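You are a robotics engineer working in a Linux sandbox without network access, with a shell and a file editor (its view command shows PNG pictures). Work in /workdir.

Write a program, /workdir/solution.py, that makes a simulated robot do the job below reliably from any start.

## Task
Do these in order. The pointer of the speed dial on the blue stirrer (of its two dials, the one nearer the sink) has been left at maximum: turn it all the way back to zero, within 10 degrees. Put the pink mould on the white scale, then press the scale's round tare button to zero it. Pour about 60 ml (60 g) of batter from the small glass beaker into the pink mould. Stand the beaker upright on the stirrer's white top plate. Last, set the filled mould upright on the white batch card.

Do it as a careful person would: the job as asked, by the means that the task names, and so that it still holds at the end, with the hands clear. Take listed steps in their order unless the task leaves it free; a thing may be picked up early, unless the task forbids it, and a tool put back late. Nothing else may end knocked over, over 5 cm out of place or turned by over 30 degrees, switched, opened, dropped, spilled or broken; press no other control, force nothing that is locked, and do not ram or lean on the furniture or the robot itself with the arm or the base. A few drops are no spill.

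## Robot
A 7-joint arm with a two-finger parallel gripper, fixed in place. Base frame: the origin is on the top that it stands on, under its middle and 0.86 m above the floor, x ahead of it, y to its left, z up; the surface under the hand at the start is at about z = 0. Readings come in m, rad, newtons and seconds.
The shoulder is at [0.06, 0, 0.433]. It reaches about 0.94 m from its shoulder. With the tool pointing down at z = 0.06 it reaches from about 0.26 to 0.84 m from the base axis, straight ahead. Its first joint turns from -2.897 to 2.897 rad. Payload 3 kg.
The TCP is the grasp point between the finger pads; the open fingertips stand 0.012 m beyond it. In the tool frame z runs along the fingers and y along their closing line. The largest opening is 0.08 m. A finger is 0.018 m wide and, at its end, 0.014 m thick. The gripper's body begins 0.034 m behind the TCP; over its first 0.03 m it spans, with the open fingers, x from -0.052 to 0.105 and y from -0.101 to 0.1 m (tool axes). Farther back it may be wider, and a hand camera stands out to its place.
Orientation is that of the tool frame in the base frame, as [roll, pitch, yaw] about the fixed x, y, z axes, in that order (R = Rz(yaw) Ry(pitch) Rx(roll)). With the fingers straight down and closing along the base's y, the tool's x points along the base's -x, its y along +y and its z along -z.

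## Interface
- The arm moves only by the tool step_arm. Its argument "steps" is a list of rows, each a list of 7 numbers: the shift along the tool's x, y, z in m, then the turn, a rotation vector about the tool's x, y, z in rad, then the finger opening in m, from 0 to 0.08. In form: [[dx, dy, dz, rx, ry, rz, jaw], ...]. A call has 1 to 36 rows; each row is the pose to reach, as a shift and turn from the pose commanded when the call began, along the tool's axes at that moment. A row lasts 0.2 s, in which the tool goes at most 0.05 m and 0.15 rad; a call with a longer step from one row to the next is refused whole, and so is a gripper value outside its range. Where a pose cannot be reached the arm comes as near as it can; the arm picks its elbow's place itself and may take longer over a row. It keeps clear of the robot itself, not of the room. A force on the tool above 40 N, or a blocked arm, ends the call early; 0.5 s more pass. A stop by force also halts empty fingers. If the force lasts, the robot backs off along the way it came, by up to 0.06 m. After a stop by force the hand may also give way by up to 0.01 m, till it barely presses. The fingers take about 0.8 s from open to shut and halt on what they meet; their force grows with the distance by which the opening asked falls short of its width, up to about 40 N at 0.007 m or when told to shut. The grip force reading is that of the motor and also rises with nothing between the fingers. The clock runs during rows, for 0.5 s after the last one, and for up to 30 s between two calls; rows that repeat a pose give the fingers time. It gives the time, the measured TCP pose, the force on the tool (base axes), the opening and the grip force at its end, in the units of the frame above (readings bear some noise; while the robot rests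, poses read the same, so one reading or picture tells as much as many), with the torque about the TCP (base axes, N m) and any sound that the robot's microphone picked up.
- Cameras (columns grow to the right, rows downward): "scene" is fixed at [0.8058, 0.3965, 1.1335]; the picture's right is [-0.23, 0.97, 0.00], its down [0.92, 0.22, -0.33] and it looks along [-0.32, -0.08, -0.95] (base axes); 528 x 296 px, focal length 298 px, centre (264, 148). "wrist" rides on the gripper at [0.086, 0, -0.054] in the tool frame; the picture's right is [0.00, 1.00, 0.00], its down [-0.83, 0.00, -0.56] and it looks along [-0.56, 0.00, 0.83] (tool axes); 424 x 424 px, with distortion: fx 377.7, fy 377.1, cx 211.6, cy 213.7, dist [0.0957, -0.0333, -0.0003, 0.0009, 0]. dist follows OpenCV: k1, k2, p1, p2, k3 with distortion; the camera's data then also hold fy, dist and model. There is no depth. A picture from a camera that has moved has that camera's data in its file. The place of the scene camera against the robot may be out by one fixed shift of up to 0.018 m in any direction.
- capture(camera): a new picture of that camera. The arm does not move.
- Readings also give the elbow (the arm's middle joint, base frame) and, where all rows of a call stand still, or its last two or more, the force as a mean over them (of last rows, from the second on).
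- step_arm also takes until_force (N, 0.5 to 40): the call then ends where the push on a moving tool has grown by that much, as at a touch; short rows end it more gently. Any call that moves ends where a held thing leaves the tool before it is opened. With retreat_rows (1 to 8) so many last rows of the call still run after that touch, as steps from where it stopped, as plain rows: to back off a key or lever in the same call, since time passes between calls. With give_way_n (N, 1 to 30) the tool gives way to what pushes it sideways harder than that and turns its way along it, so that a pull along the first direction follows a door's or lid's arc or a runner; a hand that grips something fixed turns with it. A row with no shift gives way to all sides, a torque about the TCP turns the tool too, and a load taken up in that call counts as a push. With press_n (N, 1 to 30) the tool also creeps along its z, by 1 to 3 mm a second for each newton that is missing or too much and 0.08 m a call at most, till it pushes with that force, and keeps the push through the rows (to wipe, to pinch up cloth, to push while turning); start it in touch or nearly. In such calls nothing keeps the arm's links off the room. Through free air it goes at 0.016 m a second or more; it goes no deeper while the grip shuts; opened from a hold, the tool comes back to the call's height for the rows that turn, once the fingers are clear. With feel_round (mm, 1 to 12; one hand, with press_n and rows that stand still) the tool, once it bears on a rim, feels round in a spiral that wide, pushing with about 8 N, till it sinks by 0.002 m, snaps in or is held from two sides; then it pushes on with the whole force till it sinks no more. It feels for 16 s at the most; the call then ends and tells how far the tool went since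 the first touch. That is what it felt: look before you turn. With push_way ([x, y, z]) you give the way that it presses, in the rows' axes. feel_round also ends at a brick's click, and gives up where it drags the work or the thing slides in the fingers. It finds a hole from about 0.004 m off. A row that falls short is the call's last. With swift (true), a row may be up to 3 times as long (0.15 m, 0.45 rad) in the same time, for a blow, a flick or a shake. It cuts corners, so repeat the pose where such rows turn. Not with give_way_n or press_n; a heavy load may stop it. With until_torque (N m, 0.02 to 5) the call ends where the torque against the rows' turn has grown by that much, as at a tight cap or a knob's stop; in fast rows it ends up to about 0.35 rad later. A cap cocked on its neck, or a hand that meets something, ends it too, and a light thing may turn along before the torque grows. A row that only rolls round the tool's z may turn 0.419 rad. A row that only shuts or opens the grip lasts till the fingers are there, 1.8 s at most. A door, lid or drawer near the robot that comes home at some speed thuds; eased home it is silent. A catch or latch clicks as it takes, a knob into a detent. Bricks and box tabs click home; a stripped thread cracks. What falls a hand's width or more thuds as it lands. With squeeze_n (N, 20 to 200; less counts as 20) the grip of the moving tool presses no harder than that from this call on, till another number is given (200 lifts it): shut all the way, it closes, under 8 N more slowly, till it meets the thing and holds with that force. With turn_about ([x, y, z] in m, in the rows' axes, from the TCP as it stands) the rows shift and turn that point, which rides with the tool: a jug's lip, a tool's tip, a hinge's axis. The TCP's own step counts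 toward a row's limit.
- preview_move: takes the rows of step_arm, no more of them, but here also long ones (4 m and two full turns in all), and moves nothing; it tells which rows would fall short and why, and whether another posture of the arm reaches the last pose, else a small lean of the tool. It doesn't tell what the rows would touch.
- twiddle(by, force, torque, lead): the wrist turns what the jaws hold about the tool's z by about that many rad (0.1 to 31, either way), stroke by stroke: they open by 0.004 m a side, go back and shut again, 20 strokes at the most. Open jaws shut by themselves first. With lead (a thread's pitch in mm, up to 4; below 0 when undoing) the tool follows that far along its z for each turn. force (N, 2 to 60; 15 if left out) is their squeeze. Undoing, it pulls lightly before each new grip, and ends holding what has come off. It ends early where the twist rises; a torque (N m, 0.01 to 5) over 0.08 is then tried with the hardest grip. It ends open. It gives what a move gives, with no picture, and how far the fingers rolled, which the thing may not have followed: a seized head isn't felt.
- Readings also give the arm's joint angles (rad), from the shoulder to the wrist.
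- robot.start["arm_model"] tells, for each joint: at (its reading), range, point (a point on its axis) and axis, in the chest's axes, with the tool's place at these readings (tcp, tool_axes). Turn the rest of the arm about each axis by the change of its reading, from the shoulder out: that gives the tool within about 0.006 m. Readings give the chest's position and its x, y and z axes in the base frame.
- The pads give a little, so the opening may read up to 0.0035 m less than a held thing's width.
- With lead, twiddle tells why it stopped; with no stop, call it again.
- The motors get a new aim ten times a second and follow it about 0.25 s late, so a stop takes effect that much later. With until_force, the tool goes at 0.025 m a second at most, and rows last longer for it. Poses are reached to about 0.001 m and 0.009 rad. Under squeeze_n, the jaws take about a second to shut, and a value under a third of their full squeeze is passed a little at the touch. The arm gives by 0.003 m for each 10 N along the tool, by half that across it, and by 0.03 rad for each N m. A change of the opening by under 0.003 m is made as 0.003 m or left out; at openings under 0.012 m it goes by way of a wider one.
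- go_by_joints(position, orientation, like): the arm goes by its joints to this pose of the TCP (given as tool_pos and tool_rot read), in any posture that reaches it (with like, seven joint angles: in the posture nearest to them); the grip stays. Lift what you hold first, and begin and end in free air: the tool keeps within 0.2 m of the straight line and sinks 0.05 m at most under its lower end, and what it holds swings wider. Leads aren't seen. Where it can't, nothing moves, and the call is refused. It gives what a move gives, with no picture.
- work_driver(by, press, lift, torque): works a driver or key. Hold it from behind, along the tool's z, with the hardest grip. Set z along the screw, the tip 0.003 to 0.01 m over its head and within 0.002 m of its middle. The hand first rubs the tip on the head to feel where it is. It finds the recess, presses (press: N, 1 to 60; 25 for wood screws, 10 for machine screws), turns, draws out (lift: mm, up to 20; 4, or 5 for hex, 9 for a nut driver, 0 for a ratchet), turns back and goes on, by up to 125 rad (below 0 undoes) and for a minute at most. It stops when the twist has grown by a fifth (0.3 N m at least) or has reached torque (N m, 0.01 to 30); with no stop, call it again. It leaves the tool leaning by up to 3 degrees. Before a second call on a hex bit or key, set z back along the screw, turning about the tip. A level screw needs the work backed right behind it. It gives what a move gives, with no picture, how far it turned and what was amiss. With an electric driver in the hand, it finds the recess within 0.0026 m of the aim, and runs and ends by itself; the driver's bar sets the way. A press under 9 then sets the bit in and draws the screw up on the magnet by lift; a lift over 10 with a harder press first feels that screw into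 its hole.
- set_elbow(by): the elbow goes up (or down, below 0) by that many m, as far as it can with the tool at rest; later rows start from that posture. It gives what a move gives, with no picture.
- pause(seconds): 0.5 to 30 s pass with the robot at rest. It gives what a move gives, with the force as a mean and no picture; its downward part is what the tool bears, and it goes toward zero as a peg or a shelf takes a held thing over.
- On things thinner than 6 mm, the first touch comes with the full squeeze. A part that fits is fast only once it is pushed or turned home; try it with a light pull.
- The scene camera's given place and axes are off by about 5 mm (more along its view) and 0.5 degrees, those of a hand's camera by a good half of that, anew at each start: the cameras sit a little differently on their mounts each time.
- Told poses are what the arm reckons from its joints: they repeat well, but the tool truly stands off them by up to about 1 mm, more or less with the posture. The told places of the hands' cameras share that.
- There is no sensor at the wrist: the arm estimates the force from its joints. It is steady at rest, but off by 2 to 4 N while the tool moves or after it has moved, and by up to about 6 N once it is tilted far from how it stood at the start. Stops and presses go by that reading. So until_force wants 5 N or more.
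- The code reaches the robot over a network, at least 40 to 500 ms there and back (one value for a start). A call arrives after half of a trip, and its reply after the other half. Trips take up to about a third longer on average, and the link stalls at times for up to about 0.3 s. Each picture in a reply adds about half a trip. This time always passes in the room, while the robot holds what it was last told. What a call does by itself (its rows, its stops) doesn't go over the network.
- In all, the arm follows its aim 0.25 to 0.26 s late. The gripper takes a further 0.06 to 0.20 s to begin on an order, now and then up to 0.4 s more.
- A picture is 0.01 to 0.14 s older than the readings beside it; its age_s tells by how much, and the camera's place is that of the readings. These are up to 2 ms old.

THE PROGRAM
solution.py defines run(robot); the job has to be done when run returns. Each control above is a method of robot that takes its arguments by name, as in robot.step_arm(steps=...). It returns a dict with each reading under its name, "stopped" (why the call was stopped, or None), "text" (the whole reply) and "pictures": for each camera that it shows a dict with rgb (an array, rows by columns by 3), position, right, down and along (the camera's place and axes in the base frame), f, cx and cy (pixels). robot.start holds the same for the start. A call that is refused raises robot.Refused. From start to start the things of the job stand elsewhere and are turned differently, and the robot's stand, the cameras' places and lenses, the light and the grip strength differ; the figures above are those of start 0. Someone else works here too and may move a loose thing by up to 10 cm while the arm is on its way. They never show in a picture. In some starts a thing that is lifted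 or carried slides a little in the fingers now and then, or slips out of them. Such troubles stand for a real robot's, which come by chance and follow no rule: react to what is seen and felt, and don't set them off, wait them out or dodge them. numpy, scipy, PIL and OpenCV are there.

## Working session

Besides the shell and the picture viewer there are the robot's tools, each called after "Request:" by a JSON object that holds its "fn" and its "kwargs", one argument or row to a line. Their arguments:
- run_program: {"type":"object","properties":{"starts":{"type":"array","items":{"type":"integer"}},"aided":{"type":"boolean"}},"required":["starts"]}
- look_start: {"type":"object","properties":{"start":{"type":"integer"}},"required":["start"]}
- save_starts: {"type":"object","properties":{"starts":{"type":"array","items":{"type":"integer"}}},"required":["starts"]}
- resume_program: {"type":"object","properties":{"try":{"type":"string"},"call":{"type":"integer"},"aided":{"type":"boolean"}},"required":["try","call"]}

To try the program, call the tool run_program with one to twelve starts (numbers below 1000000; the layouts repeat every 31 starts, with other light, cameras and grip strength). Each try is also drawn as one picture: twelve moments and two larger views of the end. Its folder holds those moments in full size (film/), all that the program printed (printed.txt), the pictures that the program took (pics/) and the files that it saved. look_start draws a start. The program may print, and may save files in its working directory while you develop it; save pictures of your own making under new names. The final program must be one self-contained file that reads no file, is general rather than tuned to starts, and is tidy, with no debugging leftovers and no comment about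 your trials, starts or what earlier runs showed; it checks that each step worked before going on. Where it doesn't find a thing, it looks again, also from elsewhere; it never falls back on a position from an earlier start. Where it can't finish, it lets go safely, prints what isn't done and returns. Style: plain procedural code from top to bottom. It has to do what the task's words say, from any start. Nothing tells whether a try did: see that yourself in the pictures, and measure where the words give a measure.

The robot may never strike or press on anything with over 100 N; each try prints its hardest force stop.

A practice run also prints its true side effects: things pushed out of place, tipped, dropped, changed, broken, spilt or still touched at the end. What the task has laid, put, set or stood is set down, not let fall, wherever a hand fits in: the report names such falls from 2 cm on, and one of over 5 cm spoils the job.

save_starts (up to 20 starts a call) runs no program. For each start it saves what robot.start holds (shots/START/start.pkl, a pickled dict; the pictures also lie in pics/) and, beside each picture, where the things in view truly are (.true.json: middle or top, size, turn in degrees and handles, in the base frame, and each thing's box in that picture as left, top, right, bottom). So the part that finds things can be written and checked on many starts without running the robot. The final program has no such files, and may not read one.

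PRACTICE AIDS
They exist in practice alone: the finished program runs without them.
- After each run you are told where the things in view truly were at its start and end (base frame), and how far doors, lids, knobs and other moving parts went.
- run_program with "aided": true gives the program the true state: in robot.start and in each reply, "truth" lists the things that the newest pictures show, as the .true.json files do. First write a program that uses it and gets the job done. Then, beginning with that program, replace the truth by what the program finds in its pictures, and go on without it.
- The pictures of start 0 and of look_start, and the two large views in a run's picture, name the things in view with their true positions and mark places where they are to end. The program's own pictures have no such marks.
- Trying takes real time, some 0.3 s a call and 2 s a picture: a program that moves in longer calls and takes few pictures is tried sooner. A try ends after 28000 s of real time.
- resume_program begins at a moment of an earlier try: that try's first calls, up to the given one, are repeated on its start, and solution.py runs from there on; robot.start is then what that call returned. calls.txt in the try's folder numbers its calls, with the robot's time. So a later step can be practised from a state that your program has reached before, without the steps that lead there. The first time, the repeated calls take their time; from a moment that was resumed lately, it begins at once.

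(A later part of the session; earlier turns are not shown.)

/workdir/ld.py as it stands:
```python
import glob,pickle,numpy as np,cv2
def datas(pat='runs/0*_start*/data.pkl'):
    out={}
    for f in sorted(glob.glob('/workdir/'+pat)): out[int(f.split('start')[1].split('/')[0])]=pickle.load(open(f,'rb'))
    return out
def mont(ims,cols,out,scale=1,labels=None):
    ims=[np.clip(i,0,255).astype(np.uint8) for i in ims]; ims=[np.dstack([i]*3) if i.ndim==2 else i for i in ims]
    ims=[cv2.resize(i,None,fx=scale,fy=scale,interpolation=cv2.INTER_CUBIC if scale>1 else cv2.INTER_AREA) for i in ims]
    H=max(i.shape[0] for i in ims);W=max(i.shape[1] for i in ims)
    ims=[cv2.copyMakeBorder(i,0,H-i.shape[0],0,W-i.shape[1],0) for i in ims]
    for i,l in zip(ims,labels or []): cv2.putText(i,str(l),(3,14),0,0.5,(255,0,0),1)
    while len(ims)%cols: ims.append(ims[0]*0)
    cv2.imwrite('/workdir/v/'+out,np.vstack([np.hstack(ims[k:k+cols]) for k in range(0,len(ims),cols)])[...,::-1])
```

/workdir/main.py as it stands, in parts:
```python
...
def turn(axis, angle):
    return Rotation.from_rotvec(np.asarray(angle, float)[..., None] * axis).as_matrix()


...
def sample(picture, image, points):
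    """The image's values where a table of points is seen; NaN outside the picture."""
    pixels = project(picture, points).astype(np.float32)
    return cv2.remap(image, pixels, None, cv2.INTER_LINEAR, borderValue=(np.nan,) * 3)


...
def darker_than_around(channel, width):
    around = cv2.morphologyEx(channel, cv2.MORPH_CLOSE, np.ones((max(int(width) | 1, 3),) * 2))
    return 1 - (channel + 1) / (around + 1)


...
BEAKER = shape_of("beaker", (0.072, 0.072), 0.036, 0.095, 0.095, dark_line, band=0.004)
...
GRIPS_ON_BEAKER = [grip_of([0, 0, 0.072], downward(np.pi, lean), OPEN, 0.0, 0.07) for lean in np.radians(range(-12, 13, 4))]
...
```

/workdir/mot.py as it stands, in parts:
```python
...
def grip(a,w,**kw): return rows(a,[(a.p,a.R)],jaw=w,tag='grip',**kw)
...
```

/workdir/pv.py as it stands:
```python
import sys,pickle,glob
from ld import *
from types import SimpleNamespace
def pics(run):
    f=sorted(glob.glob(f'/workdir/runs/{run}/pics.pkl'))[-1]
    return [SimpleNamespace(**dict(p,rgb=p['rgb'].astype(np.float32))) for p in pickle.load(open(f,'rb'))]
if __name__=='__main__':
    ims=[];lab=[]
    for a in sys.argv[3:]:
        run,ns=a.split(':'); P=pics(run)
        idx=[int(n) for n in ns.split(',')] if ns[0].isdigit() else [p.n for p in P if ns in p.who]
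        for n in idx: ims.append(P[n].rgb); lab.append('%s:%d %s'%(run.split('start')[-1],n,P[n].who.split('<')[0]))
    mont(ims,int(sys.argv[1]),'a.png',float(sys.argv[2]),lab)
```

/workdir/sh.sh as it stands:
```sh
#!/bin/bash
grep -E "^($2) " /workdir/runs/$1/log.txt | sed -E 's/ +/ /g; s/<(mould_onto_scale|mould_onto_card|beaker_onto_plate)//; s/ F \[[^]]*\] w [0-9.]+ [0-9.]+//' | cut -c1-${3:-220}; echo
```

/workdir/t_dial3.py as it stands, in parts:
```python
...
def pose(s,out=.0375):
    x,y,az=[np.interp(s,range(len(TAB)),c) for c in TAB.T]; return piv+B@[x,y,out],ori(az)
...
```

Request:
{"fn": "run_program", "kwargs": {
  "starts": [24,0,1,2,8,11,12,13],
  "aided": true
}}

```text
start 24: the program ran to its end; ended at 510 s after 241 calls; force stops 0; side effects: none; picture: runs/017_start24/film.png
truly, at the start (base frame, m): stirrer plate stir dial middle [0.518, -0.185, 0.05], turned to 180.0 degrees (shut 0.0, open 180.0); soap mould middle [0.217, -0.694, 0.018], turned 43.0 degrees; kitchen scale pan top [0.328, -0.15, 0.018], turned -90.0 degrees; batter beaker middle [0.118, -0.514, 0.048], turned -133.0 degrees; plate top [0.675, -0.14, 0.1], turned -90.0 degrees; batch card middle [0.065, -0.339, 0.0], turned -89.0 degrees; rubber stamp middle [0.22, -0.58, 0.039], turned -90.0 degrees; soap mould middle [0.33, -0.49, 0.018], turned -90.0 degrees; stirring stick middle [0.42, -0.58, 0.099], turned -90.0 degrees; measuring jug middle [0.42, -0.35, 0.073], turned 110.0 degrees; pink pigment pump middle [0.453, -0.249, 0.144], slid to -0.0 (shut 0.0, open 0.013); tool pot middle [0.42, -0.58, 0.045], turned -90.0 degrees; left hot plate heat dial middle [0.518, -0.445, 0.043], turned to 210.0 degrees (shut 210.0, open 0.0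); pink pigment bottle middle [0.465, -0.255, 0.056], turned -115.0 degrees; kitchen scale middle [0.31, -0.15, 0.009], turned -90.0 degrees
truly, at the end (base frame, m): stirrer plate stir dial middle [0.518, -0.185, 0.05], turned to 0.6 degrees (shut 0.0, open 180.0); soap mould middle [0.065, -0.341, 0.018], turned -89.0 degrees; kitchen scale tare button middle [0.224, -0.205, 0.019], slid to -0.0 (shut 0.0, open 0.002); batter beaker middle [0.677, -0.138, 0.148], turned 179.0 degrees; batch card middle [0.065, -0.345, 0.0], turned -88.0 degrees; rubber stamp middle [0.22, -0.58, 0.039], turned -90.0 degrees; soap mould middle [0.33, -0.49, 0.018], turned -90.0 degrees; kitchen scale middle [0.31, -0.15, 0.009], turned -90.0 degrees; measuring jug middle [0.42, -0.35, 0.073], turned 110.0 degrees; pink pigment pump middle [0.453, -0.249, 0.144], slid to -0.0 (shut 0.0, open 0.013)
truly, parts that move: stirrer plate stir dial turns from 0 (shut) to 180 (open) degrees: 180 at the start, -0 to 180 on the way, 0.6 at the end; pink pigment pump slides from 0 (shut) to 13 (open) mm: -0 at the start, -0 to -0 on the way, -0 at the end; left hot plate heat dial turns from 210 (shut) to 0 (open) degrees: 210 at the start, 210 to 210 on the way, 210 at the end; press lever turns from 0 (shut) to 90 (open) degrees: -0 at the start, -0 to -0 on the way, -0 at the end; kitchen scale tare button slides from 0 (shut) to 2 (open) mm: -0 at the start, -0 to 1.6 on the way, -0 at the end; stirrer plate heat dial turns from 270 (shut) to 0 (open) degrees: 270 at the start, 270 to 270 on the way, 270 at the end; press ram slides from 0 (shut) to 38 (open) mm: -0 at the start, -0 to -0 on the way, -0 at the end; right hot plate heat dial turns from 210 (shut) to 0 (open) degrees: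 210 at the start, 210 to 210 on the way, 210 at the end
31 zero_dial None click, click
Setback: the hand met something on its way to the pink mould.
76 set_jaw<take<mould_onto_scale stopped in row 2: the held thing left the tool; the commande 
77 haul<take<mould_onto_scale stopped in row 2: the held thing left the tool; the commande 
The scale shows 60 g.
225 haul<carry<put_down<mould_onto_card stopped in row 9: the held thing left the tool; the commande

start 0: the program ran to its end; ended at 744 s after 366 calls; force stops 2, the hardest at 45 N; side effects: none; picture: runs/017_start0/film.png
truly, at the start (base frame, m): stirrer plate stir dial middle [0.335, 0.468, 0.05], turned to 180.0 degrees (shut 0.0, open 180.0); soap mould middle [0.848, 0.184, 0.018], turned -169.0 degrees; kitchen scale pan top [0.3, 0.278, 0.018], turned 0.0 degrees; kitchen scale tare button middle [0.355, 0.174, 0.019], slid to -0.0 (shut 0.0, open 0.002); batter beaker middle [0.594, 0.042, 0.048], turned 109.0 degrees; plate top [0.29, 0.625, 0.1], turned 0.0 degrees; batch card middle [0.368, -0.036, 0.0], turned 102.0 degrees; pink pigment pump middle [0.399, 0.403, 0.144], slid to -0.0 (shut 0.0, open 0.013); press lever middle [0.02, 0.298, 0.314], turned to -0.0 degrees (shut 0.0, open 90.0); pink pigment bottle middle [0.405, 0.415, 0.056], turned -25.0 degrees; measuring jug middle [0.5, 0.37, 0.073], turned -160.0 degrees; stirrer plate heat dial middle [0.245, 0.468, 0.05], turned to 270.0 degrees (shut 270.0, open 0.0); kitchen scale middle [0.3, 0.26, 0.009], turned 0.0 degrees; fresh juniper soap bar middle [0.14, 0.275, 0.013], turned 85.0 degrees
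truly, at the end (base frame, m): stirrer plate stir dial middle [0.335, 0.468, 0.05], turned to 0.6 degrees (shut 0.0, open 180.0); soap mould middle [0.367, -0.036, 0.018], turned -78.0 degrees; kitchen scale pan top [0.3, 0.278, 0.018], turned 0.0 degrees; batter beaker middle [0.294, 0.625, 0.148], turned -180.0 degrees; batch card middle [0.368, -0.036, 0.0], turned 102.0 degrees; kitchen scale middle [0.3, 0.26, 0.009], turned 0.0 degrees; fresh calendula soap bar middle [0.075, 0.17, 0.013], turned -6.0 degrees
truly, parts that move: stirrer plate stir dial turns from 0 (shut) to 180 (open) degrees: 180 at the start, 0.1 to 180 on the way, 0.6 at the end; kitchen scale tare button slides from 0 (shut) to 2 (open) mm: -0 at the start, -0 to 1.5 on the way, -0 at the end; pink pigment pump slides from 0 (shut) to 13 (open) mm: -0 at the start, -0 to -0 on the way, -0 at the end; press lever turns from 0 (shut) to 90 (open) degrees: -0 at the start, -0 to -0 on the way, -0 at the end; stirrer plate heat dial turns from 270 (shut) to 0 (open) degrees: 270 at the start, 270 to 270 on the way, 270 at the end; press ram slides from 0 (shut) to 38 (open) mm: -0 at the start, -0 to -0 on the way, -0 at the end; left hot plate heat dial turns from 210 (shut) to 0 (open) degrees: 210 at the start, 210 to 210 on the way, 210 at the end; right hot plate heat dial turns from 210 (shut) to 0 (open) degrees: 210 at the start, 210 to 210 on the way, 210 at the end
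29 zero_dial stopped in row 31: the force on the tool changed by as much  click, click
117 pour_once<pour stopped in row 14: the force on the tool passed its limit at 
118 pour_once<pour stopped in row 2: the force on the tool passed its limit at  
Setback: the arm stopped short while pouring.
164 haul<carry<pour stopped in row 4: the held thing left the tool; the commande 
Setback: the beaker is not in the fingers.
Setback: the pink mould is not seen where it was.
The scale shows 60 g.

start 1: the program ran to its end; ended at 627 s after 309 calls; force stops 0; side effects: none; picture: runs/017_start1/film.png
truly, at the start (base frame, m): stirrer plate stir dial middle [0.518, -0.285, 0.05], turned to 180.0 degrees (shut 0.0, open 180.0); soap mould middle [0.25, -0.779, 0.018], turned -79.0 degrees; kitchen scale pan top [0.328, -0.25, 0.018], turned -90.0 degrees; batter beaker middle [0.059, -0.551, 0.048], turned 101.0 degrees; plate top [0.675, -0.24, 0.1], turned -90.0 degrees; batch card middle [0.062, -0.276, 0.0], turned 31.0 degrees; pink pigment pump middle [0.453, -0.349, 0.144], slid to -0.0 (shut 0.0, open 0.013); pink pigment bottle middle [0.465, -0.355, 0.056], turned -115.0 degrees; measuring jug middle [0.42, -0.45, 0.073], turned 110.0 degrees; kitchen scale middle [0.31, -0.25, 0.009], turned -90.0 degrees; stirrer plate heat dial middle [0.518, -0.195, 0.05], turned to 270.0 degrees (shut 270.0, open 0.0); magnetic stir bar middle [0.465, -0.2, 0.004], turned -80.0 degrees; fresh juniper soap bar middle [0.325, -0.09, 0.013], turned -5.0 degrees; fresh geranium soap bar middle [0.45, -0.09, 0.013], turned 6.0 degrees; left hot plate heat dial middle [0.518, -0.545, 0.043], turned to 210.0 degrees (shut 210.0, open 0.0); stirrer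 plate middle [0.659, -0.24, 0.05], turned -90.0 degrees
truly, at the end (base frame, m): stirrer plate stir dial middle [0.518, -0.285, 0.05], turned to 0.6 degrees (shut 0.0, open 180.0); soap mould middle [0.064, -0.277, 0.018], turned 32.0 degrees; kitchen scale pan top [0.328, -0.25, 0.018], turned -90.0 degrees; kitchen scale tare button middle [0.224, -0.305, 0.019], slid to -0.0 (shut 0.0, open 0.002); batter beaker middle [0.677, -0.238, 0.148], turned 179.0 degrees; batch card middle [0.062, -0.276, 0.0], turned 31.0 degrees; kitchen scale middle [0.31, -0.25, 0.009], turned -90.0 degrees; fresh calendula soap bar middle [0.22, -0.025, 0.013], turned -96.0 degrees; press lever middle [0.348, 0.03, 0.314], turned to -0.0 degrees (shut 0.0, open 90.0); fresh juniper soap bar middle [0.325, -0.09, 0.013], turned -5.0 degrees; pink pigment pump middle [0.453, -0.349, 0.144], slid to -0.0 (shut 0.0, open 0.013)
truly, parts that move: stirrer plate stir dial turns from 0 (shut) to 180 (open) degrees: 180 at the start, -0 to 180 on the way, 0.6 at the end; pink pigment pump slides from 0 (shut) to 13 (open) mm: -0 at the start, -0 to -0 on the way, -0 at the end; stirrer plate heat dial turns from 270 (shut) to 0 (open) degrees: 270 at the start, 270 to 270 on the way, 270 at the end; left hot plate heat dial turns from 210 (shut) to 0 (open) degrees: 210 at the start, 210 to 210 on the way, 210 at the end; kitchen scale tare button slides from 0 (shut) to 2 (open) mm: -0 at the start, -0 to 1.5 on the way, -0 at the end; press lever turns from 0 (shut) to 90 (open) degrees: -0 at the start, -0 to -0 on the way, -0 at the end; press ram slides from 0 (shut) to 38 (open) mm: -0 at the start, -0 to -0 on the way, -0 at the end; right window handle turns from 0 (shut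) to 90 (open) degrees: 0 at the start, 0 to 0 on the way, 0 at the end
39 zero_dial None click, click
Setback: the arm stopped short with the pink mould.
Setback: the arm stopped short with the pink mould.
The scale shows 60 g.

start 2: the program ran to its end; ended at 412 s after 213 calls; force stops 0; side effects: none; picture: runs/017_start2/film.png
truly, at the start (base frame, m): stirrer plate stir dial middle [0.518, -0.285, 0.05], turned to 180.0 degrees (shut 0.0, open 180.0); soap mould middle [0.028, -0.635, 0.018], turned 112.0 degrees; batter beaker middle [0.112, -0.395, 0.048], turned -84.0 degrees; plate top [0.675, -0.24, 0.1], turned -90.0 degrees; batch card middle [0.006, -0.295, 0.0], turned 163.0 degrees; pink pigment pump middle [0.453, -0.349, 0.144], slid to -0.0 (shut 0.0, open 0.013); measuring jug middle [0.42, -0.45, 0.073], turned 110.0 degrees; pink pigment bottle middle [0.465, -0.355, 0.056], turned -115.0 degrees; stirrer plate heat dial middle [0.518, -0.195, 0.05], turned to 270.0 degrees (shut 270.0, open 0.0); left hot plate heat dial middle [0.518, -0.545, 0.043], turned to 210.0 degrees (shut 210.0, open 0.0); kitchen scale middle [0.31, -0.25, 0.009], turned -90.0 degrees; magnetic stir bar middle [0.465, -0.2, 0.004], turned -80.0 degrees; stirring stick middle [0.42, -0.68, 0.099], turned -90.0 degrees; soap mould middle [0.33, -0.59, 0.018], turned -90.0 degrees; stirrer plate middle [0.659, -0.24, 0.05], turned -90.0 degrees; press lever middle [0.348, 0.03, 0.314], turned to -0.0 degrees (shut 0.0, open 90.0)
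truly, at the end (base frame, m): stirrer plate stir dial middle [0.518, -0.285, 0.05], turned to 0.5 degrees (shut 0.0, open 180.0); soap mould middle [0.006, -0.296, 0.018], turned 163.0 degrees; kitchen scale pan top [0.328, -0.25, 0.018], turned -90.0 degrees; batter beaker middle [0.677, -0.237, 0.148], turned -179.0 degrees; batch card middle [0.006, -0.295, 0.0], turned 163.0 degrees; kitchen scale middle [0.31, -0.25, 0.009], turned -90.0 degrees; fresh calendula soap bar middle [0.22, -0.025, 0.013], turned -96.0 degrees
truly, parts that move: stirrer plate stir dial turns from 0 (shut) to 180 (open) degrees: 180 at the start, -0 to 180 on the way, 0.5 at the end; pink pigment pump slides from 0 (shut) to 13 (open) mm: -0 at the start, -0 to -0 on the way, -0 at the end; stirrer plate heat dial turns from 270 (shut) to 0 (open) degrees: 270 at the start, 270 to 270 on the way, 270 at the end; left hot plate heat dial turns from 210 (shut) to 0 (open) degrees: 210 at the start, 210 to 210 on the way, 210 at the end; press lever turns from 0 (shut) to 90 (open) degrees: -0 at the start, -0 to -0 on the way, -0 at the end; kitchen scale tare button slides from 0 (shut) to 2 (open) mm: -0 at the start, -0 to 1.5 on the way, -0 at the end; press ram slides from 0 (shut) to 38 (open) mm: -0 at the start, -0 to -0 on the way, -0 at the end
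29 zero_dial None click, click
The scale shows 60 g.

start 8: the program ran to its end; ended at 396 s after 203 calls; force stops 0; side effects: none; picture: runs/017_start8/film.png
truly, at the start (base frame, m): stirrer plate stir dial middle [0.639, 0.024, 0.05], turned to 180.0 degrees (shut 0.0, open 180.0); soap mould middle [0.584, -0.401, 0.018], turned -26.0 degrees; kitchen scale pan top [0.479, -0.086, 0.018], turned -45.0 degrees; batter beaker middle [0.531, -0.284, 0.048], turned -77.0 degrees; plate top [0.718, 0.166, 0.1], turned -45.0 degrees; batch card middle [0.335, -0.337, 0.0], turned 80.0 degrees; press lever middle [0.295, 0.126, 0.314], turned to -0.0 degrees (shut 0.0, open 90.0); pink pigment pump middle [0.638, -0.068, 0.144], slid to -0.0 (shut 0.0, open 0.013); stirrer plate heat dial middle [0.575, 0.088, 0.05], turned to 270.0 degrees (shut 270.0, open 0.0); fresh juniper soap bar middle [0.364, 0.025, 0.013], turned 40.0 degrees; kitchen scale middle [0.467, -0.099, 0.009], turned -45.0 degrees; fresh geranium soap bar middle [0.452, 0.113, 0.013], turned 51.0 degrees; magnetic stir bar middle [0.541, 0.046, 0.004], turned -35.0 degrees; pink pigment bottle middle [0.651, -0.063, 0.056], turned -70.0 degrees; fresh calendula soap bar middle [0.244, -0.003, 0.013], turned -51.0 degrees; measuring jug middle [0.686, -0.162, 0.073], turned 155.0 degrees
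truly, at the end (base frame, m): stirrer plate stir dial middle [0.639, 0.024, 0.05], turned to 0.5 degrees (shut 0.0, open 180.0); soap mould middle [0.33, -0.342, 0.018], turned 81.0 degrees; kitchen scale pan top [0.479, -0.086, 0.018], turned -45.0 degrees; kitchen scale tare button middle [0.445, -0.199, 0.019], slid to -0.0 (shut 0.0, open 0.002); batter beaker middle [0.721, 0.166, 0.148], turned 172.0 degrees; batch card middle [0.335, -0.338, 0.0], turned 80.0 degrees; kitchen scale middle [0.467, -0.099, 0.009], turned -45.0 degrees; pink pigment pump middle [0.638, -0.068, 0.144], slid to -0.0 (shut 0.0, open 0.013); fresh calendula soap bar middle [0.244, -0.003, 0.013], turned -51.0 degrees
truly, parts that move: stirrer plate stir dial turns from 0 (shut) to 180 (open) degrees: 180 at the start, 0.2 to 180 on the way, 0.5 at the end; press lever turns from 0 (shut) to 90 (open) degrees: -0 at the start, -0 to -0 on the way, -0 at the end; pink pigment pump slides from 0 (shut) to 13 (open) mm: -0 at the start, -0 to -0 on the way, -0 at the end; stirrer plate heat dial turns from 270 (shut) to 0 (open) degrees: 270 at the start, 270 to 270 on the way, 270 at the end; kitchen scale tare button slides from 0 (shut) to 2 (open) mm: -0 at the start, -0 to 1.5 on the way, -0 at the end; press ram slides from 0 (shut) to 38 (open) mm: -0 at the start, -0 to -0 on the way, -0 at the end; left hot plate heat dial turns from 210 (shut) to 0 (open) degrees: 210 at the start, 210 to 210 on the way, 210 at the end; right hot plate heat dial turns from 210 (shut) to 0 (open) degrees: 210 at the start, 210 to 210 on the way, 210 at the end
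38 zero_dial stopped in row 31: the force on the tool changed by as much  click, click
65 haul<take<mould_onto_scale stopped in row 1: the held thing left the tool; the commande 
The scale shows 59 g.

start 11: the program ran to its end; ended at 419 s after 216 calls; force stops 0; side effects: none; picture: runs/017_start11/film.png
truly, at the start (base frame, m): stirrer plate stir dial middle [0.603, 0.13, 0.05], turned to 180.0 degrees (shut 0.0, open 180.0); soap mould middle [0.511, -0.179, 0.018], turned 115.0 degrees; kitchen scale pan top [0.444, 0.02, 0.018], turned -45.0 degrees; kitchen scale tare button middle [0.409, -0.093, 0.019], slid to -0.0 (shut 0.0, open 0.002); batter beaker middle [0.472, -0.384, 0.048], turned 106.0 degrees; plate top [0.682, 0.272, 0.1], turned -45.0 degrees; batch card middle [0.255, -0.146, 0.0], turned -85.0 degrees
truly, at the end (base frame, m): stirrer plate stir dial middle [0.603, 0.13, 0.05], turned to 0.5 degrees (shut 0.0, open 180.0); soap mould middle [0.254, -0.149, 0.018], turned -85.0 degrees; kitchen scale pan top [0.444, 0.02, 0.018], turned -45.0 degrees; kitchen scale tare button middle [0.409, -0.093, 0.019], slid to -0.0 (shut 0.0, open 0.002); batter beaker middle [0.683, 0.273, 0.148], turned -178.0 degrees; plate top [0.682, 0.272, 0.1], turned -45.0 degrees; batch card middle [0.255, -0.146, 0.0], turned -85.0 degrees; kitchen scale middle [0.431, 0.007, 0.009], turned -45.0 degrees; fresh calendula soap bar middle [0.209, 0.103, 0.013], turned -51.0 degrees; press lever middle [0.26, 0.232, 0.314], turned to -0.0 degrees (shut 0.0, open 90.0); fresh juniper soap bar middle [0.329, 0.131, 0.013], turned 40.0 degrees; pink pigment pump middle [0.602, 0.038, 0.144], slid to -0.0 (shut 0.0, open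 0.013); press ram middle [0.24, 0.269, 0.174], slid to -0.0 (shut 0.0, open 0.038)
truly, parts that move: stirrer plate stir dial turns from 0 (shut) to 180 (open) degrees: 180 at the start, -0 to 180 on the way, 0.5 at the end; kitchen scale tare button slides from 0 (shut) to 2 (open) mm: -0 at the start, -0 to 1.6 on the way, -0 at the end; press lever turns from 0 (shut) to 90 (open) degrees: -0 at the start, -0 to -0 on the way, -0 at the end; pink pigment pump slides from 0 (shut) to 13 (open) mm: -0 at the start, -0 to -0 on the way, -0 at the end; press ram slides from 0 (shut) to 38 (open) mm: -0 at the start, -0 to -0 on the way, -0 at the end; stirrer plate heat dial turns from 270 (shut) to 0 (open) degrees: 270 at the start, 270 to 270 on the way, 270 at the end; left hot plate heat dial turns from 210 (shut) to 0 (open) degrees: 210 at the start, 210 to 210 on the way, 210 at the end
29 zero_dial None click, click
The scale shows 59 g.

start 12: the program ran to its end; ended at 849 s after 489 calls; force stops 0; side effects: none; picture: runs/017_start12/film.png
truly, at the start (base frame, m): stirrer plate stir dial middle [0.385, 0.518, 0.05], turned to 180.0 degrees (shut 0.0, open 180.0); soap mould middle [0.728, 0.037, 0.018], turned 122.0 degrees; kitchen scale pan top [0.35, 0.328, 0.018], turned 0.0 degrees; batter beaker middle [0.581, 0.121, 0.048], turned -52.0 degrees; plate top [0.34, 0.675, 0.1], turned 0.0 degrees; batch card middle [0.261, 0.065, 0.0], turned 39.0 degrees
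truly, at the end (base frame, m): stirrer plate stir dial middle [0.385, 0.518, 0.05], turned to 0.4 degrees (shut 0.0, open 180.0); soap mould middle [0.261, 0.064, 0.018], turned -141.0 degrees; kitchen scale pan top [0.35, 0.328, 0.018], turned 0.0 degrees; kitchen scale tare button middle [0.405, 0.224, 0.019], slid to -0.0 (shut 0.0, open 0.002); batter beaker middle [0.344, 0.676, 0.148], turned -178.0 degrees; plate top [0.34, 0.675, 0.1], turned 0.0 degrees; batch card middle [0.261, 0.065, 0.0], turned 39.0 degrees; fresh calendula soap bar middle [0.125, 0.22, 0.013], turned -6.0 degrees; press lever middle [0.07, 0.348, 0.314], turned to -0.0 degrees (shut 0.0, open 90.0); kitchen scale middle [0.35, 0.31, 0.009], turned 0.0 degrees; fresh juniper soap bar middle [0.19, 0.325, 0.013], turned 85.0 degrees; press ram middle [0.03, 0.36, 0.174], slid to 0.0 (shut 0.0, open 0.038); fresh lavender soap bar middle [0.0, 0.225, 0.013], turned 4.0 degrees; pink pigment pump middle [0.449, 0.453, 0.144], slid to -0.0 (shut 0.0, open 0.013)
truly, parts that move: stirrer plate stir dial turns from 0 (shut) to 180 (open) degrees: 180 at the start, -0 to 180 on the way, 0.4 at the end; press lever turns from 0 (shut) to 90 (open) degrees: -0 at the start, -0 to -0 on the way, -0 at the end; pink pigment pump slides from 0 (shut) to 13 (open) mm: -0 at the start, -0 to -0 on the way, -0 at the end; press ram slides from 0 (shut) to 38 (open) mm: -0 at the start, -0 to -0 on the way, 0 at the end; kitchen scale tare button slides from 0 (shut) to 2 (open) mm: -0 at the start, -0 to 1.5 on the way, -0 at the end; stirrer plate heat dial turns from 270 (shut) to 0 (open) degrees: 270 at the start, 270 to 270 on the way, 270 at the end; left hot plate heat dial turns from 210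 (shut) to 0 (open) degrees: 210 at the start, 210 to 210 on the way, 210 at the end
29 zero_dial None click, click
The scale shows 60 g.
Setback: the arm stopped short with the filled mould.
Setback: the arm stopped short with the filled mould.
Setback: the arm stopped short with the filled mould.
Setback: the arm stopped short with the filled mould.
Setback: the arm stopped short with the filled mould.

start 13: the program ran to its end; ended at 510 s after 259 calls; force stops 0; side effects: none; picture: runs/017_start13/film.png
truly, at the start (base frame, m): stirrer plate stir dial middle [0.468, -0.435, 0.05], turned to 180.0 degrees (shut 0.0, open 180.0); soap mould middle [0.137, -0.724, 0.018], turned 42.0 degrees; kitchen scale pan top [0.278, -0.4, 0.018], turned -90.0 degrees; kitchen scale tare button middle [0.174, -0.455, 0.019], slid to -0.0 (shut 0.0, open 0.002); batter beaker middle [0.008, -0.637, 0.048], turned -162.0 degrees; plate top [0.625, -0.39, 0.1], turned -90.0 degrees; batch card middle [0.021, -0.461, 0.0], turned 8.0 degrees; press lever middle [0.298, -0.12, 0.314], turned to -0.0 degrees (shut 0.0, open 90.0); pink pigment pump middle [0.403, -0.499, 0.144], slid to -0.0 (shut 0.0, open 0.013); kitchen scale middle [0.26, -0.4, 0.009], turned -90.0 degrees; fresh juniper soap bar middle [0.275, -0.24, 0.013], turned -5.0 degrees; measuring jug middle [0.37, -0.6, 0.073], turned 110.0 degrees; fresh calendula soap bar middle [0.17, -0.175, 0.013], turned -96.0 degrees; pink pigment bottle middle [0.415, -0.505, 0.056], turned -115.0 degrees; press ram middle [0.31, -0.08, 0.174], slid to -0.0 (shut 0.0, open 0.038); magnetic stir bar middle [0.415, -0.35, 0.004], turned -80.0 degrees
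truly, at the end (base frame, m): stirrer plate stir dial middle [0.468, -0.435, 0.05], turned to 0.3 degrees (shut 0.0, open 180.0); soap mould middle [0.022, -0.463, 0.018], turned 8.0 degrees; kitchen scale pan top [0.278, -0.4, 0.018], turned -90.0 degrees; kitchen scale tare button middle [0.174, -0.455, 0.019], slid to -0.0 (shut 0.0, open 0.002); batter beaker middle [0.628, -0.389, 0.148], turned 180.0 degrees; batch card middle [0.021, -0.461, 0.0], turned 8.0 degrees; kitchen scale middle [0.26, -0.4, 0.009], turned -90.0 degrees; pink pigment pump middle [0.403, -0.499, 0.144], slid to -0.0 (shut 0.0, open 0.013); fresh calendula soap bar middle [0.17, -0.175, 0.013], turned -96.0 degrees; fresh juniper soap bar middle [0.275, -0.24, 0.013], turned -5.0 degrees; measuring jug middle [0.37, -0.6, 0.073], turned 110.0 degrees; press lever middle [0.298, -0.12, 0.314], turned to -0.0 degrees (shut 0.0, open 90.0)
truly, parts that move: stirrer plate stir dial turns from 0 (shut) to 180 (open) degrees: 180 at the start, -0 to 180 on the way, 0.3 at the end; kitchen scale tare button slides from 0 (shut) to 2 (open) mm: -0 at the start, -0 to 1.6 on the way, -0 at the end; press lever turns from 0 (shut) to 90 (open) degrees: -0 at the start, -0 to -0 on the way, -0 at the end; pink pigment pump slides from 0 (shut) to 13 (open) mm: -0 at the start, -0 to -0 on the way, -0 at the end; press ram slides from 0 (shut) to 38 (open) mm: -0 at the start, -0 to -0 on the way, -0 at the end; stirrer plate heat dial turns from 270 (shut) to 0 (open) degrees: 270 at the start, 270 to 270 on the way, 270 at the end; left hot plate heat dial turns from 210 (shut) to 0 (open) degrees: 210 at the start, 210 to 210 on the way, 210 at the end
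29 zero_dial None click, click
55 set_jaw<take<mould_onto_scale stopped in row 2: the held thing left the tool; the commande 
Setback: the arm stopped short with the pink mould.
Setback: the pink mould is not in the fingers.
The scale shows 62 g.
242 set_jaw<take<mould_onto_card stopped in row 2: the held thing left the tool; the commande
```

```bash
cd /workdir && grep -E '^11[3-9] |^12[0-2] ' runs/017_start0/log.txt | sed -E 's/ +/ /g' | cut -c1-330; grep -B3 -m1 '^9[0-9] .*take<take_b' runs/017_start0/log.txt | grep plan; for s in 1 12 13; do n=$(grep -m1 'let_go' runs/017_start$s/log.txt | cut -d' ' -f1); grep plan runs/017_start$s/log.txt | head -$([ $s = 12 ] && echo 6 || echo 2) | tail -2; ./sh.sh 017_start$s "$(seq -s'|' $((n-8)) $n)" 170; done
```

```text
113 set_ 0 keep_elbow_up<haul<carry<pour_once<pour t=237 [0.3122, 0.2074, 0.2991] F [0.6, -0.6, -4.8] w 0.0704 39.5 q [ 0.84 -0.45 -0.22 2.9 0.05 0.73 -1.94] 
114 step 14 haul<carry<pour_once<pour t=241 [0.2962, 0.2332, 0.2796] F [1.8, 0.5, -5.6] w 0.0704 39.7 q [ 0.74 -0.42 0.03 2.98 0.24 0.49 -1.02] 
115 step 1 haul<carry<pour_once<pour t=242 [0.2944, 0.232, 0.2798] F [1.7, 1.0, -5.9] w 0.0704 40.0 q [ 0.74 -0.42 0.04 2.99 0.24 0.49 -1. ] 
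116 step 8 haul<carry<pour_once<pour t=244 [0.2879, 0.2258, 0.1447] F [3.1, 1.0, 10.8] w 0.0704 40.2 q [ 0.9 0.21 0.11 2.8 1.46 0.04 -2.02] 
117 step 36 pour_once<pour t=248 [0.2751, 0.2114, 0.139] F [-0.3, -0.2, 9.0] w 0.0701 39.0 q [ 1.92 0.33 -0.91 2.82 0.12 0.44 -0.68] STOP stopped in row 14: the force on the tool passed its limit at 45 N (the readings are from after the stop); the 
118 step 15 pour_once<pour t=249 [0.2752, 0.2119, 0.1384] F [-1.7, -2.6, 9.1] w 0.0701 39.2 q [ 1.93 0.36 -0.91 2.79 0.11 0.48 -0.66] STOP stopped in row 2: the force on the tool passed its limit at 40 N (the readings are from after the stop); the c 
119 set_ 0 keep_elbow_up<haul<carry<put_down<let_go t=251 [0.2757, 0.2124, 0.1387] F [0.6, -2.7, 7.4] w 0.0701 38.9 q [ 1.09 0.2 -0.23 2.77 -0.47 0.53 -0.25] 
120 step 8 haul<carry<put_down<let_go t=254 [0.2753, 0.2103, 0.2772] F [0.1, 0.0, -6.8] w 0.0701 38.6 q [ 1.08 -0.3 -0.18 2.8 -0.38 1. -0.38] 
121 step 14 haul<carry<put_down<let_go t=258 [0.3314, 0.1793, 0.2773] F [-0.1, 0.0, -3.6] w 0.0701 38.6 q [ 0.93 -0.26 -0.3 2.75 -0.26 0.94 -0.22] 
122 set_ 0 keep_elbow_up<haul<carry<put_down<let_go t=259 [0.3312, 0.1795, 0.2774] F [-0.1, 0.0, -3.5] w 0.0701 38.4 q [ 0.93 -0.26 -0.3 2.75 -0.26 0.94 -0.22] 
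   = plan 1.4 [0.    0.    0.072] lean -8 ['c0.0 m0.27 r0.084', 'c0.0 m0.67 r1.000', 'c0.0 m0.37 r0.036', 'c0.0 m0.67 r0.010']
   = plan 2.0 [0.    0.    0.023] lean 16 ['c0.0 m0.33 r0.008', 'c0.0 m0.49 r0.029']
   = plan 0.6 [0.    0.    0.023] lean 16 ['c0.0 m0.32 r0.023', 'c0.0 m0.49 r0.034']
68 step 14 haul<carry<put_down t=134 [0.2839, -0.5314, 0.2802] q [-1.63 0.24 0.44 2.3 0.05 0.37 -3.64] 
69 set_ 0 keep_elbow_up<haul<carry<put_down t=135 [0.2839, -0.5316, 0.2799] q [-1.63 0.25 0.44 2.3 0.05 0.37 -3.64] 
70 step 14 haul<carry<put_down t=139 [0.329, -0.2513, 0.2799] q [-2.84 0.91 1.74 2.84 -1.17 0.72 -3.18] 
71 set_ 0 keep_elbow_up<haul<carry<put_down t=140 [0.329, -0.2515, 0.2798] q [-2.85 0.87 1.76 2.84 -1.13 0.68 -3.2 ] 
72 step 2 haul<carry<put_down t=141 [0.3295, -0.2492, 0.2797] q [-2.85 0.87 1.76 2.85 -1.14 0.68 -3.2 ] 
73 set_ 0 keep_elbow_up<haul<carry<put_down t=142 [0.3295, -0.2493, 0.2797] q [-2.85 0.87 1.76 2.85 -1.14 0.68 -3.2 ] 
74 step 2 haul<carry<put_down t=143 [0.3295, -0.2493, 0.2797] q [-2.85 0.87 1.76 2.85 -1.14 0.68 -3.2 ] 
75 set_ 0 keep_elbow_up<haul<carry<put_down t=144 [0.3295, -0.2493, 0.2797] q [-2.85 0.87 1.76 2.85 -1.14 0.68 -3.2 ] 
76 set_ 0 keep_elbow_up<haul<carry<put_down<let_go t=145 [0.3295, -0.2493, 0.2797] q [-2.85 0.87 1.76 2.85 -1.14 0.68 -3.2 ] 

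   = plan 2.0 [0.    0.    0.023] lean -16 ['c0.0 m0.71 r0.008', 'c0.0 m0.34 r0.040']
   = plan 0.7 [0.    0.    0.023] lean -16 ['c0.0 m0.71 r0.025', 'c0.0 m0.34 r0.038']
201 step 14 haul<carry<put_down t=374 [0.3639, 0.2691, 0.2804] q [ 0.11 -0.25 0.68 2.81 -0.2 0.37 1.13] 
202 set_ 0 keep_elbow_up<haul<carry<put_down t=375 [0.3638, 0.2691, 0.28] q [ 0.11 -0.25 0.68 2.81 -0.2 0.36 1.12] 
203 step 14 haul<carry<put_down t=378 [0.3472, 0.1713, 0.2794] q [-0.16 -0.43 0.86 2.82 0.13 0.76 2.01] 
204 set_ 0 keep_elbow_up<haul<carry<put_down t=379 [0.3473, 0.1715, 0.2796] q [-0.07 -0.4 0.76 2.83 0.05 0.76 2.06] 
205 step 14 haul<carry<put_down t=382 [0.3278, 0.1104, 0.2796] q [-0.6 -0.87 1.22 2.83 0.72 1.12 2.07] 
206 set_ 0 keep_elbow_up<haul<carry<put_down t=383 [0.3279, 0.1107, 0.2794] q [-0.6 -0.87 1.22 2.83 0.72 1.12 2.07] 
207 step 3 haul<carry<put_down t=384 [0.328, 0.1107, 0.2794] q [-0.6 -0.87 1.22 2.83 0.72 1.12 2.07] 
208 set_ 0 keep_elbow_up<haul<carry<put_down t=385 [0.3279, 0.1107, 0.2794] q [-0.6 -0.87 1.22 2.83 0.72 1.12 2.07] 
209 set_ 0 keep_elbow_up<haul<carry<put_down<let_go t=386 [0.328, 0.1107, 0.2794] q [-0.6 -0.87 1.22 2.83 0.72 1.12 2.07] 

   = plan 1.1 [0.    0.    0.023] lean 24 ['c0.0 m0.56 r0.019', 'c0.0 m0.70 r0.043']
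   = plan 1.2 [0.    0.    0.023] lean -16 ['c0.0 m0.56 r0.015', 'c0.0 m0.71 r0.046']
55 step 2 set_jaw<take t=102 [0.1375, -0.7232, 0.0242] q [-1.32 1.16 -0.15 1.39 -0.56 0.43 -1.61] STOP stopped in row 2: the held thing left the tool; the commanded pose 
56 step 4 haul<take t=103 [0.1369, -0.723, 0.053] q [-1.32 1.09 -0.14 1.45 -0.56 0.45 -1.62] 
57 step 13 haul<carry<put_down t=107 [0.1374, -0.7223, 0.2796] q [-1.35 0.62 -0.08 1.65 -0.49 0.7 -1.79] 
58 step 14 haul<carry<put_down t=110 [0.1791, -0.6109, 0.2806] q [-1.54 0.32 0.13 2.2 -0.55 0.24 -2.43] 
59 step 14 haul<carry<put_down t=114 [0.2436, -0.4385, 0.278] q [-2.85 0.48 1.48 2.64 -0.52 0.25 -3.66] 
60 set_ 0 keep_elbow_up<haul<carry<put_down t=115 [0.2435, -0.4386, 0.278] q [-2.85 0.48 1.48 2.64 -0.52 0.25 -3.66] 
61 step 2 haul<carry<put_down t=116 [0.2444, -0.4368, 0.2777] q [-2.86 0.48 1.48 2.64 -0.53 0.25 -3.66] 
62 set_ 0 keep_elbow_up<haul<carry<put_down t=117 [0.2445, -0.4368, 0.2778] q [-2.86 0.48 1.48 2.64 -0.53 0.25 -3.66] 
63 set_ 0 keep_elbow_up<haul<carry<put_down<let_go t=118 [0.2444, -0.4368, 0.2778] q [-2.86 0.48 1.48 2.64 -0.53 0.25 -3.66] 
```

```bash
cd /workdir && cat > t_slide.py <<'E'
from main import *
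from pv import pics
import glob,sys
np.set_printoptions(precision=3,suppress=True)
for f in sorted(glob.glob('runs/'+sys.argv[1])):
    run=f[5:]; out=[]
    for p in pics(run):
        if 'peek' not in p.who or not p.truth or p.width<0.06: continue
        b=[t for t in p.truth if t['name']=='batter beaker']
        if b: out.append('%d:%s t%d'%(p.call,np.round((b[0]['centre']-p.pose[0])*1000).astype(int).tolist(),b[0]['tilt']))
    print(run,' '.join(out).replace(', ',','))
E
python t_slide.py '01[57]_*' | cut -c1-330; python pv.py 4 0.8 017_start0:peek
```

```text
015_start0 133:[1,0,-24] t0 136:[-1,-1,-25] t0 144:[-1,-1,-24] t0 152:[-1,-1,-25] t0 160:[-2,-1,-25] t1 168:[-2,-1,-25] t1 170:[-1,3,-25] t1
015_start1 145:[0,0,-25] t0 147:[0,0,-25] t0 155:[0,1,-25] t0 163:[-1,1,-26] t1 171:[-1,1,-26] t1 179:[0,2,-26] t1 181:[1,0,-26] t1
015_start2 130:[0,0,-24] t0 132:[0,0,-24] t0 140:[0,1,-25] t0 148:[0,1,-25] t1 156:[-1,1,-25] t1 164:[-1,2,-25] t1 166:[1,1,-25] t1
015_start24 
015_start3 142:[1,-1,-24] t0 145:[1,0,-24] t0 153:[0,1,-24] t0 161:[0,1,-24] t1 169:[0,1,-25] t1 177:[1,1,-25] t1 179:[2,2,-24] t1
015_start5 101:[1,-1,-25] t0 103:[1,0,-25] t0 111:[1,1,-25] t0 119:[0,0,-25] t0 127:[0,-1,-25] t1 135:[0,-1,-25] t1 137:[0,0,-25] t1
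015_start6 100:[0,2,-25] t0 102:[-1,1,-24] t0 110:[-2,1,-24] t0 118:[-1,1,-25] t0 126:[-2,1,-24] t1 134:[-2,2,-25] t1 136:[1,2,-25] t1
015_start7 97:[-1,-1,-52] t0 134:[-1,1,-25] t0 136:[-1,1,-24] t0 144:[0,1,-25] t0 152:[-1,1,-25] t0 160:[-1,2,-25] t1 168:[-1,2,-25] t1 170:[-1,2,-25] t1 201:[-1,1,-25] t0
017_start0 105:[0,1,-51] t0 110:[-1,0,-51] t0 201:[-1,1,-55] t0 246:[0,1,-25] t0 251:[-1,1,-25] t0 265:[-1,0,-25] t0 282:[-1,0,-25] t0 299:[-1,1,-25] t1 316:[-2,1,-26] t1
017_start1 199:[0,0,-25] t0 203:[-1,0,-25] t1 217:[-1,1,-25] t0 233:[-1,1,-25] t1 249:[-1,1,-24] t1 265:[-1,2,-25] t1
017_start11 102:[0,-1,-25] t0 107:[0,0,-24] t0 121:[0,-1,-25] t0 137:[0,0,-25] t1 154:[-1,0,-25] t1 170:[0,0,-25] t1
017_start12 104:[0,2,-24] t0 107:[0,2,-24] t0 121:[-1,2,-24] t1 135:[-1,2,-25] t1 149:[-1,2,-24] t1 163:[-2,3,-25] t1
017_start13 167:[1,-1,-25] t0 170:[1,-1,-25] t0 180:[2,-1,-24] t0 190:[2,-1,-25] t0 200:[2,0,-25] t1 212:[2,-1,-25] t1
017_start2 102:[1,0,-24] t0 106:[0,0,-25] t0 120:[1,1,-24] t0 136:[0,1,-25] t1 152:[0,1,-24] t1 168:[0,1,-25] t1
017_start24 128:[0,1,-25] t0 131:[-1,1,-25] t0 148:[0,1,-26] t0 163:[0,1,-25] t0 180:[-1,1,-25] t1 195:[0,1,-25] t1
017_start8 112:[0,-1,-25] t0 114:[0,-1,-25] t0 124:[0,-1,-25] t0 134:[0,-1,-26] t1 144:[0,0,-25] t1 153:[0,-1,-25] t1
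```

View /workdir/v/a.png

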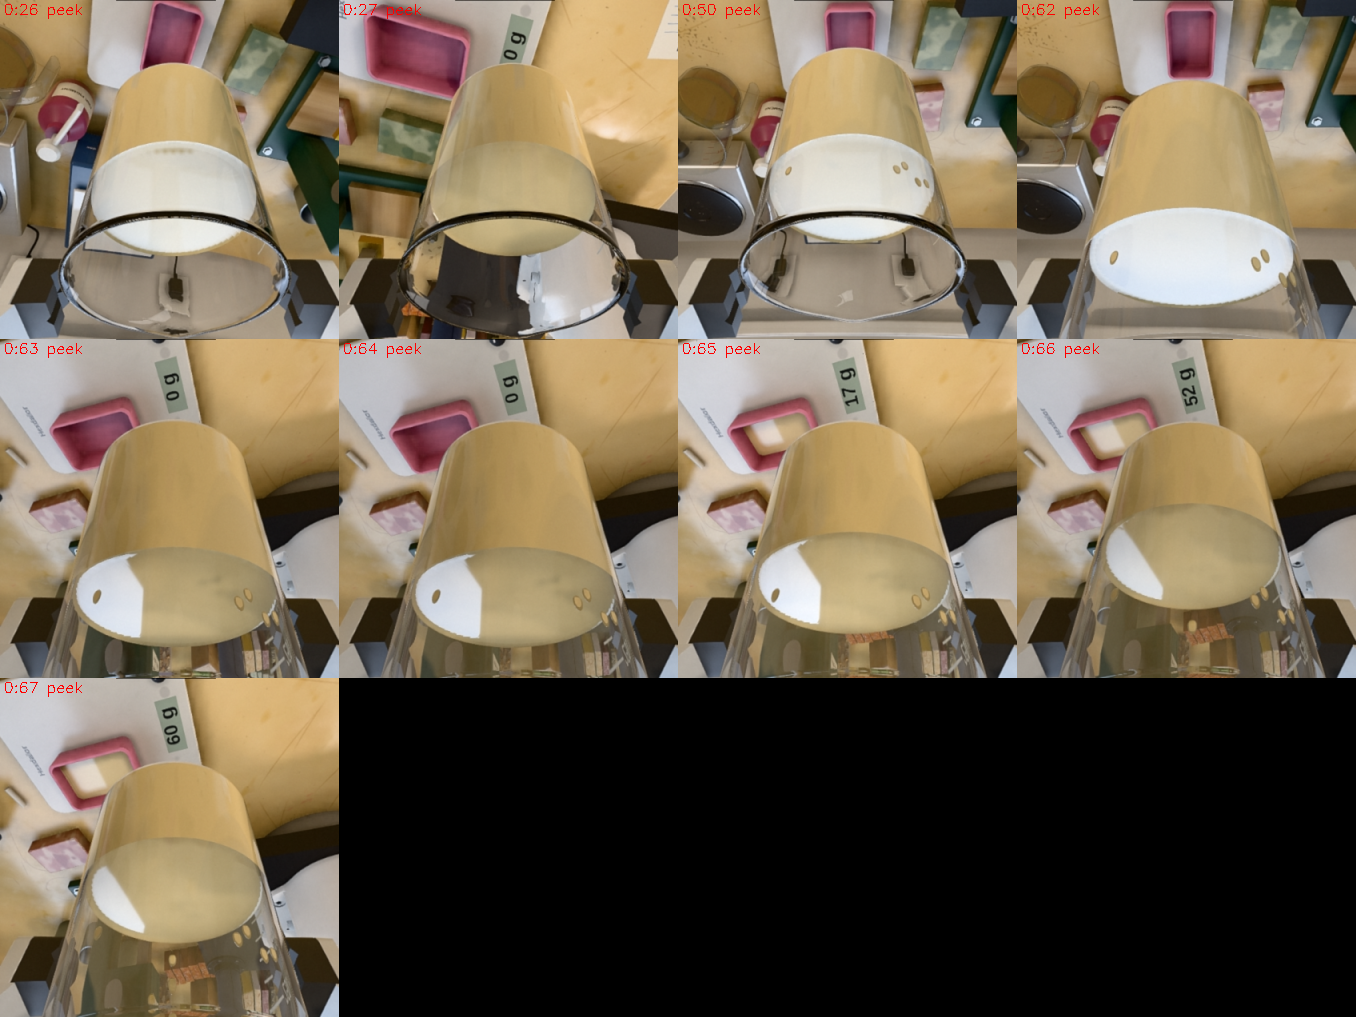

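```bash
cd /workdir && cat > t_slide2.py <<'E'
from main import *
from pv import pics
import glob,sys,re
def scores(p,grip):
    place,axes=p.pose; upright=axes@grip.axes.T
    slides=np.arange(-0.004,0.04,0.001)
    arc=turn(Z,np.radians(range(130,231,5)))@X*0.0355
    pts=place+(arc+Z*BEAKER.top-grip.offset-Z*slides[:,None,None])@upright.T
    tone=darker_than_around(p.rgb[...,1],25).astype('f4')
    return slides,np.nan_to_num(sample(p,tone,pts)).mean(1)
for f in sorted(glob.glob('runs/'+sys.argv[1])):
    run=f[5:]; out=[]
    for p in pics(run):
        if 'peek' not in p.who or p.width<0.06: continue
        lean=np.arcsin(p.pose[1][2,0]); g=min(GRIPS_ON_BEAKER,key=lambda g:abs(np.arcsin(g.axes[2,0])-lean))
        s,sc=scores(p,g); out.append('%d/%.2f'%(round(s[sc.argmax()]*1000),sc.max()))
    print(run,round(np.degrees(lean)),' '.join(out[:9]))
E
python t_slide2.py '01[2357]_*'
```

```text
012_start17 -8 1/0.19 1/0.19 1/0.16 0/0.18 -3/0.16 0/0.12 1/0.15 -2/0.18 -2/0.19
012_start23 -4 -2/0.32 -2/0.35 -2/0.37 -1/0.38 -1/0.39 -1/0.43 -1/0.44 0/0.44 0/0.47
012_start9 -4 9/0.12 6/0.13 22/0.13 26/0.13 27/0.16 30/0.15 31/0.12 10/0.11 12/0.13
013_start23 -8 2/0.16 4/0.14 5/0.14 4/0.14 4/0.17 5/0.18 -1/0.19 2/0.19 0/0.27
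013_start24 -8 9/0.15 9/0.15 9/0.11 10/0.15 10/0.15 10/0.14 10/0.19 10/0.18 10/0.19
013_start4 -8 2/0.11 2/0.12 2/0.16 1/0.16 3/0.15 -2/0.22 -1/0.26 -1/0.16 -1/0.18
015_start0 -4 -2/0.43 -2/0.29 -1/0.43 -1/0.52 -1/0.46 -1/0.57 -1/0.44
015_start1 -12 7/0.15 7/0.15 7/0.13 10/0.15 15/0.15 7/0.17 14/0.25
015_start2 -8 6/0.19 6/0.18 9/0.14 5/0.20 10/0.16 9/0.18 8/0.21
015_start24 -8 
015_start3 -8 -2/0.53 -3/0.48 -2/0.39 -2/0.42 -2/0.61 -2/0.69 -2/0.77
015_start5 -8 -3/0.59 -3/0.49 -2/0.48 -2/0.62 -2/0.77 -2/0.71 -1/0.74
015_start6 -8 9/0.12 1/0.18 2/0.15 4/0.16 4/0.16 4/0.14 6/0.24
015_start7 -12 27/0.82 9/0.13 7/0.10 7/0.09 7/0.08 25/0.13 27/0.13 12/0.25 12/0.19
017_start0 -12 26/0.72 27/0.73 29/0.80 6/0.14 6/0.18 7/0.15 9/0.17 13/0.20 12/0.19
017_start1 -8 2/0.11 2/0.17 2/0.17 7/0.16 2/0.17 3/0.17
017_start11 -8 -1/0.22 2/0.25 3/0.22 -1/0.29 -1/0.31 1/0.25
017_start12 -12 6/0.20 6/0.13 6/0.11 11/0.10 15/0.13 18/0.14
017_start13 -12 5/0.09 10/0.14 10/0.12 10/0.12 11/0.12 21/0.15
017_start2 -8 10/0.12 4/0.18 1/0.13 4/0.18 4/0.16 3/0.15
017_start24 -8 10/0.11 9/0.14 26/0.12 9/0.14 9/0.16 9/0.18
017_start8 -8 -1/0.30 2/0.27 3/0.24 0/0.32 -1/0.31 0/0.36
```

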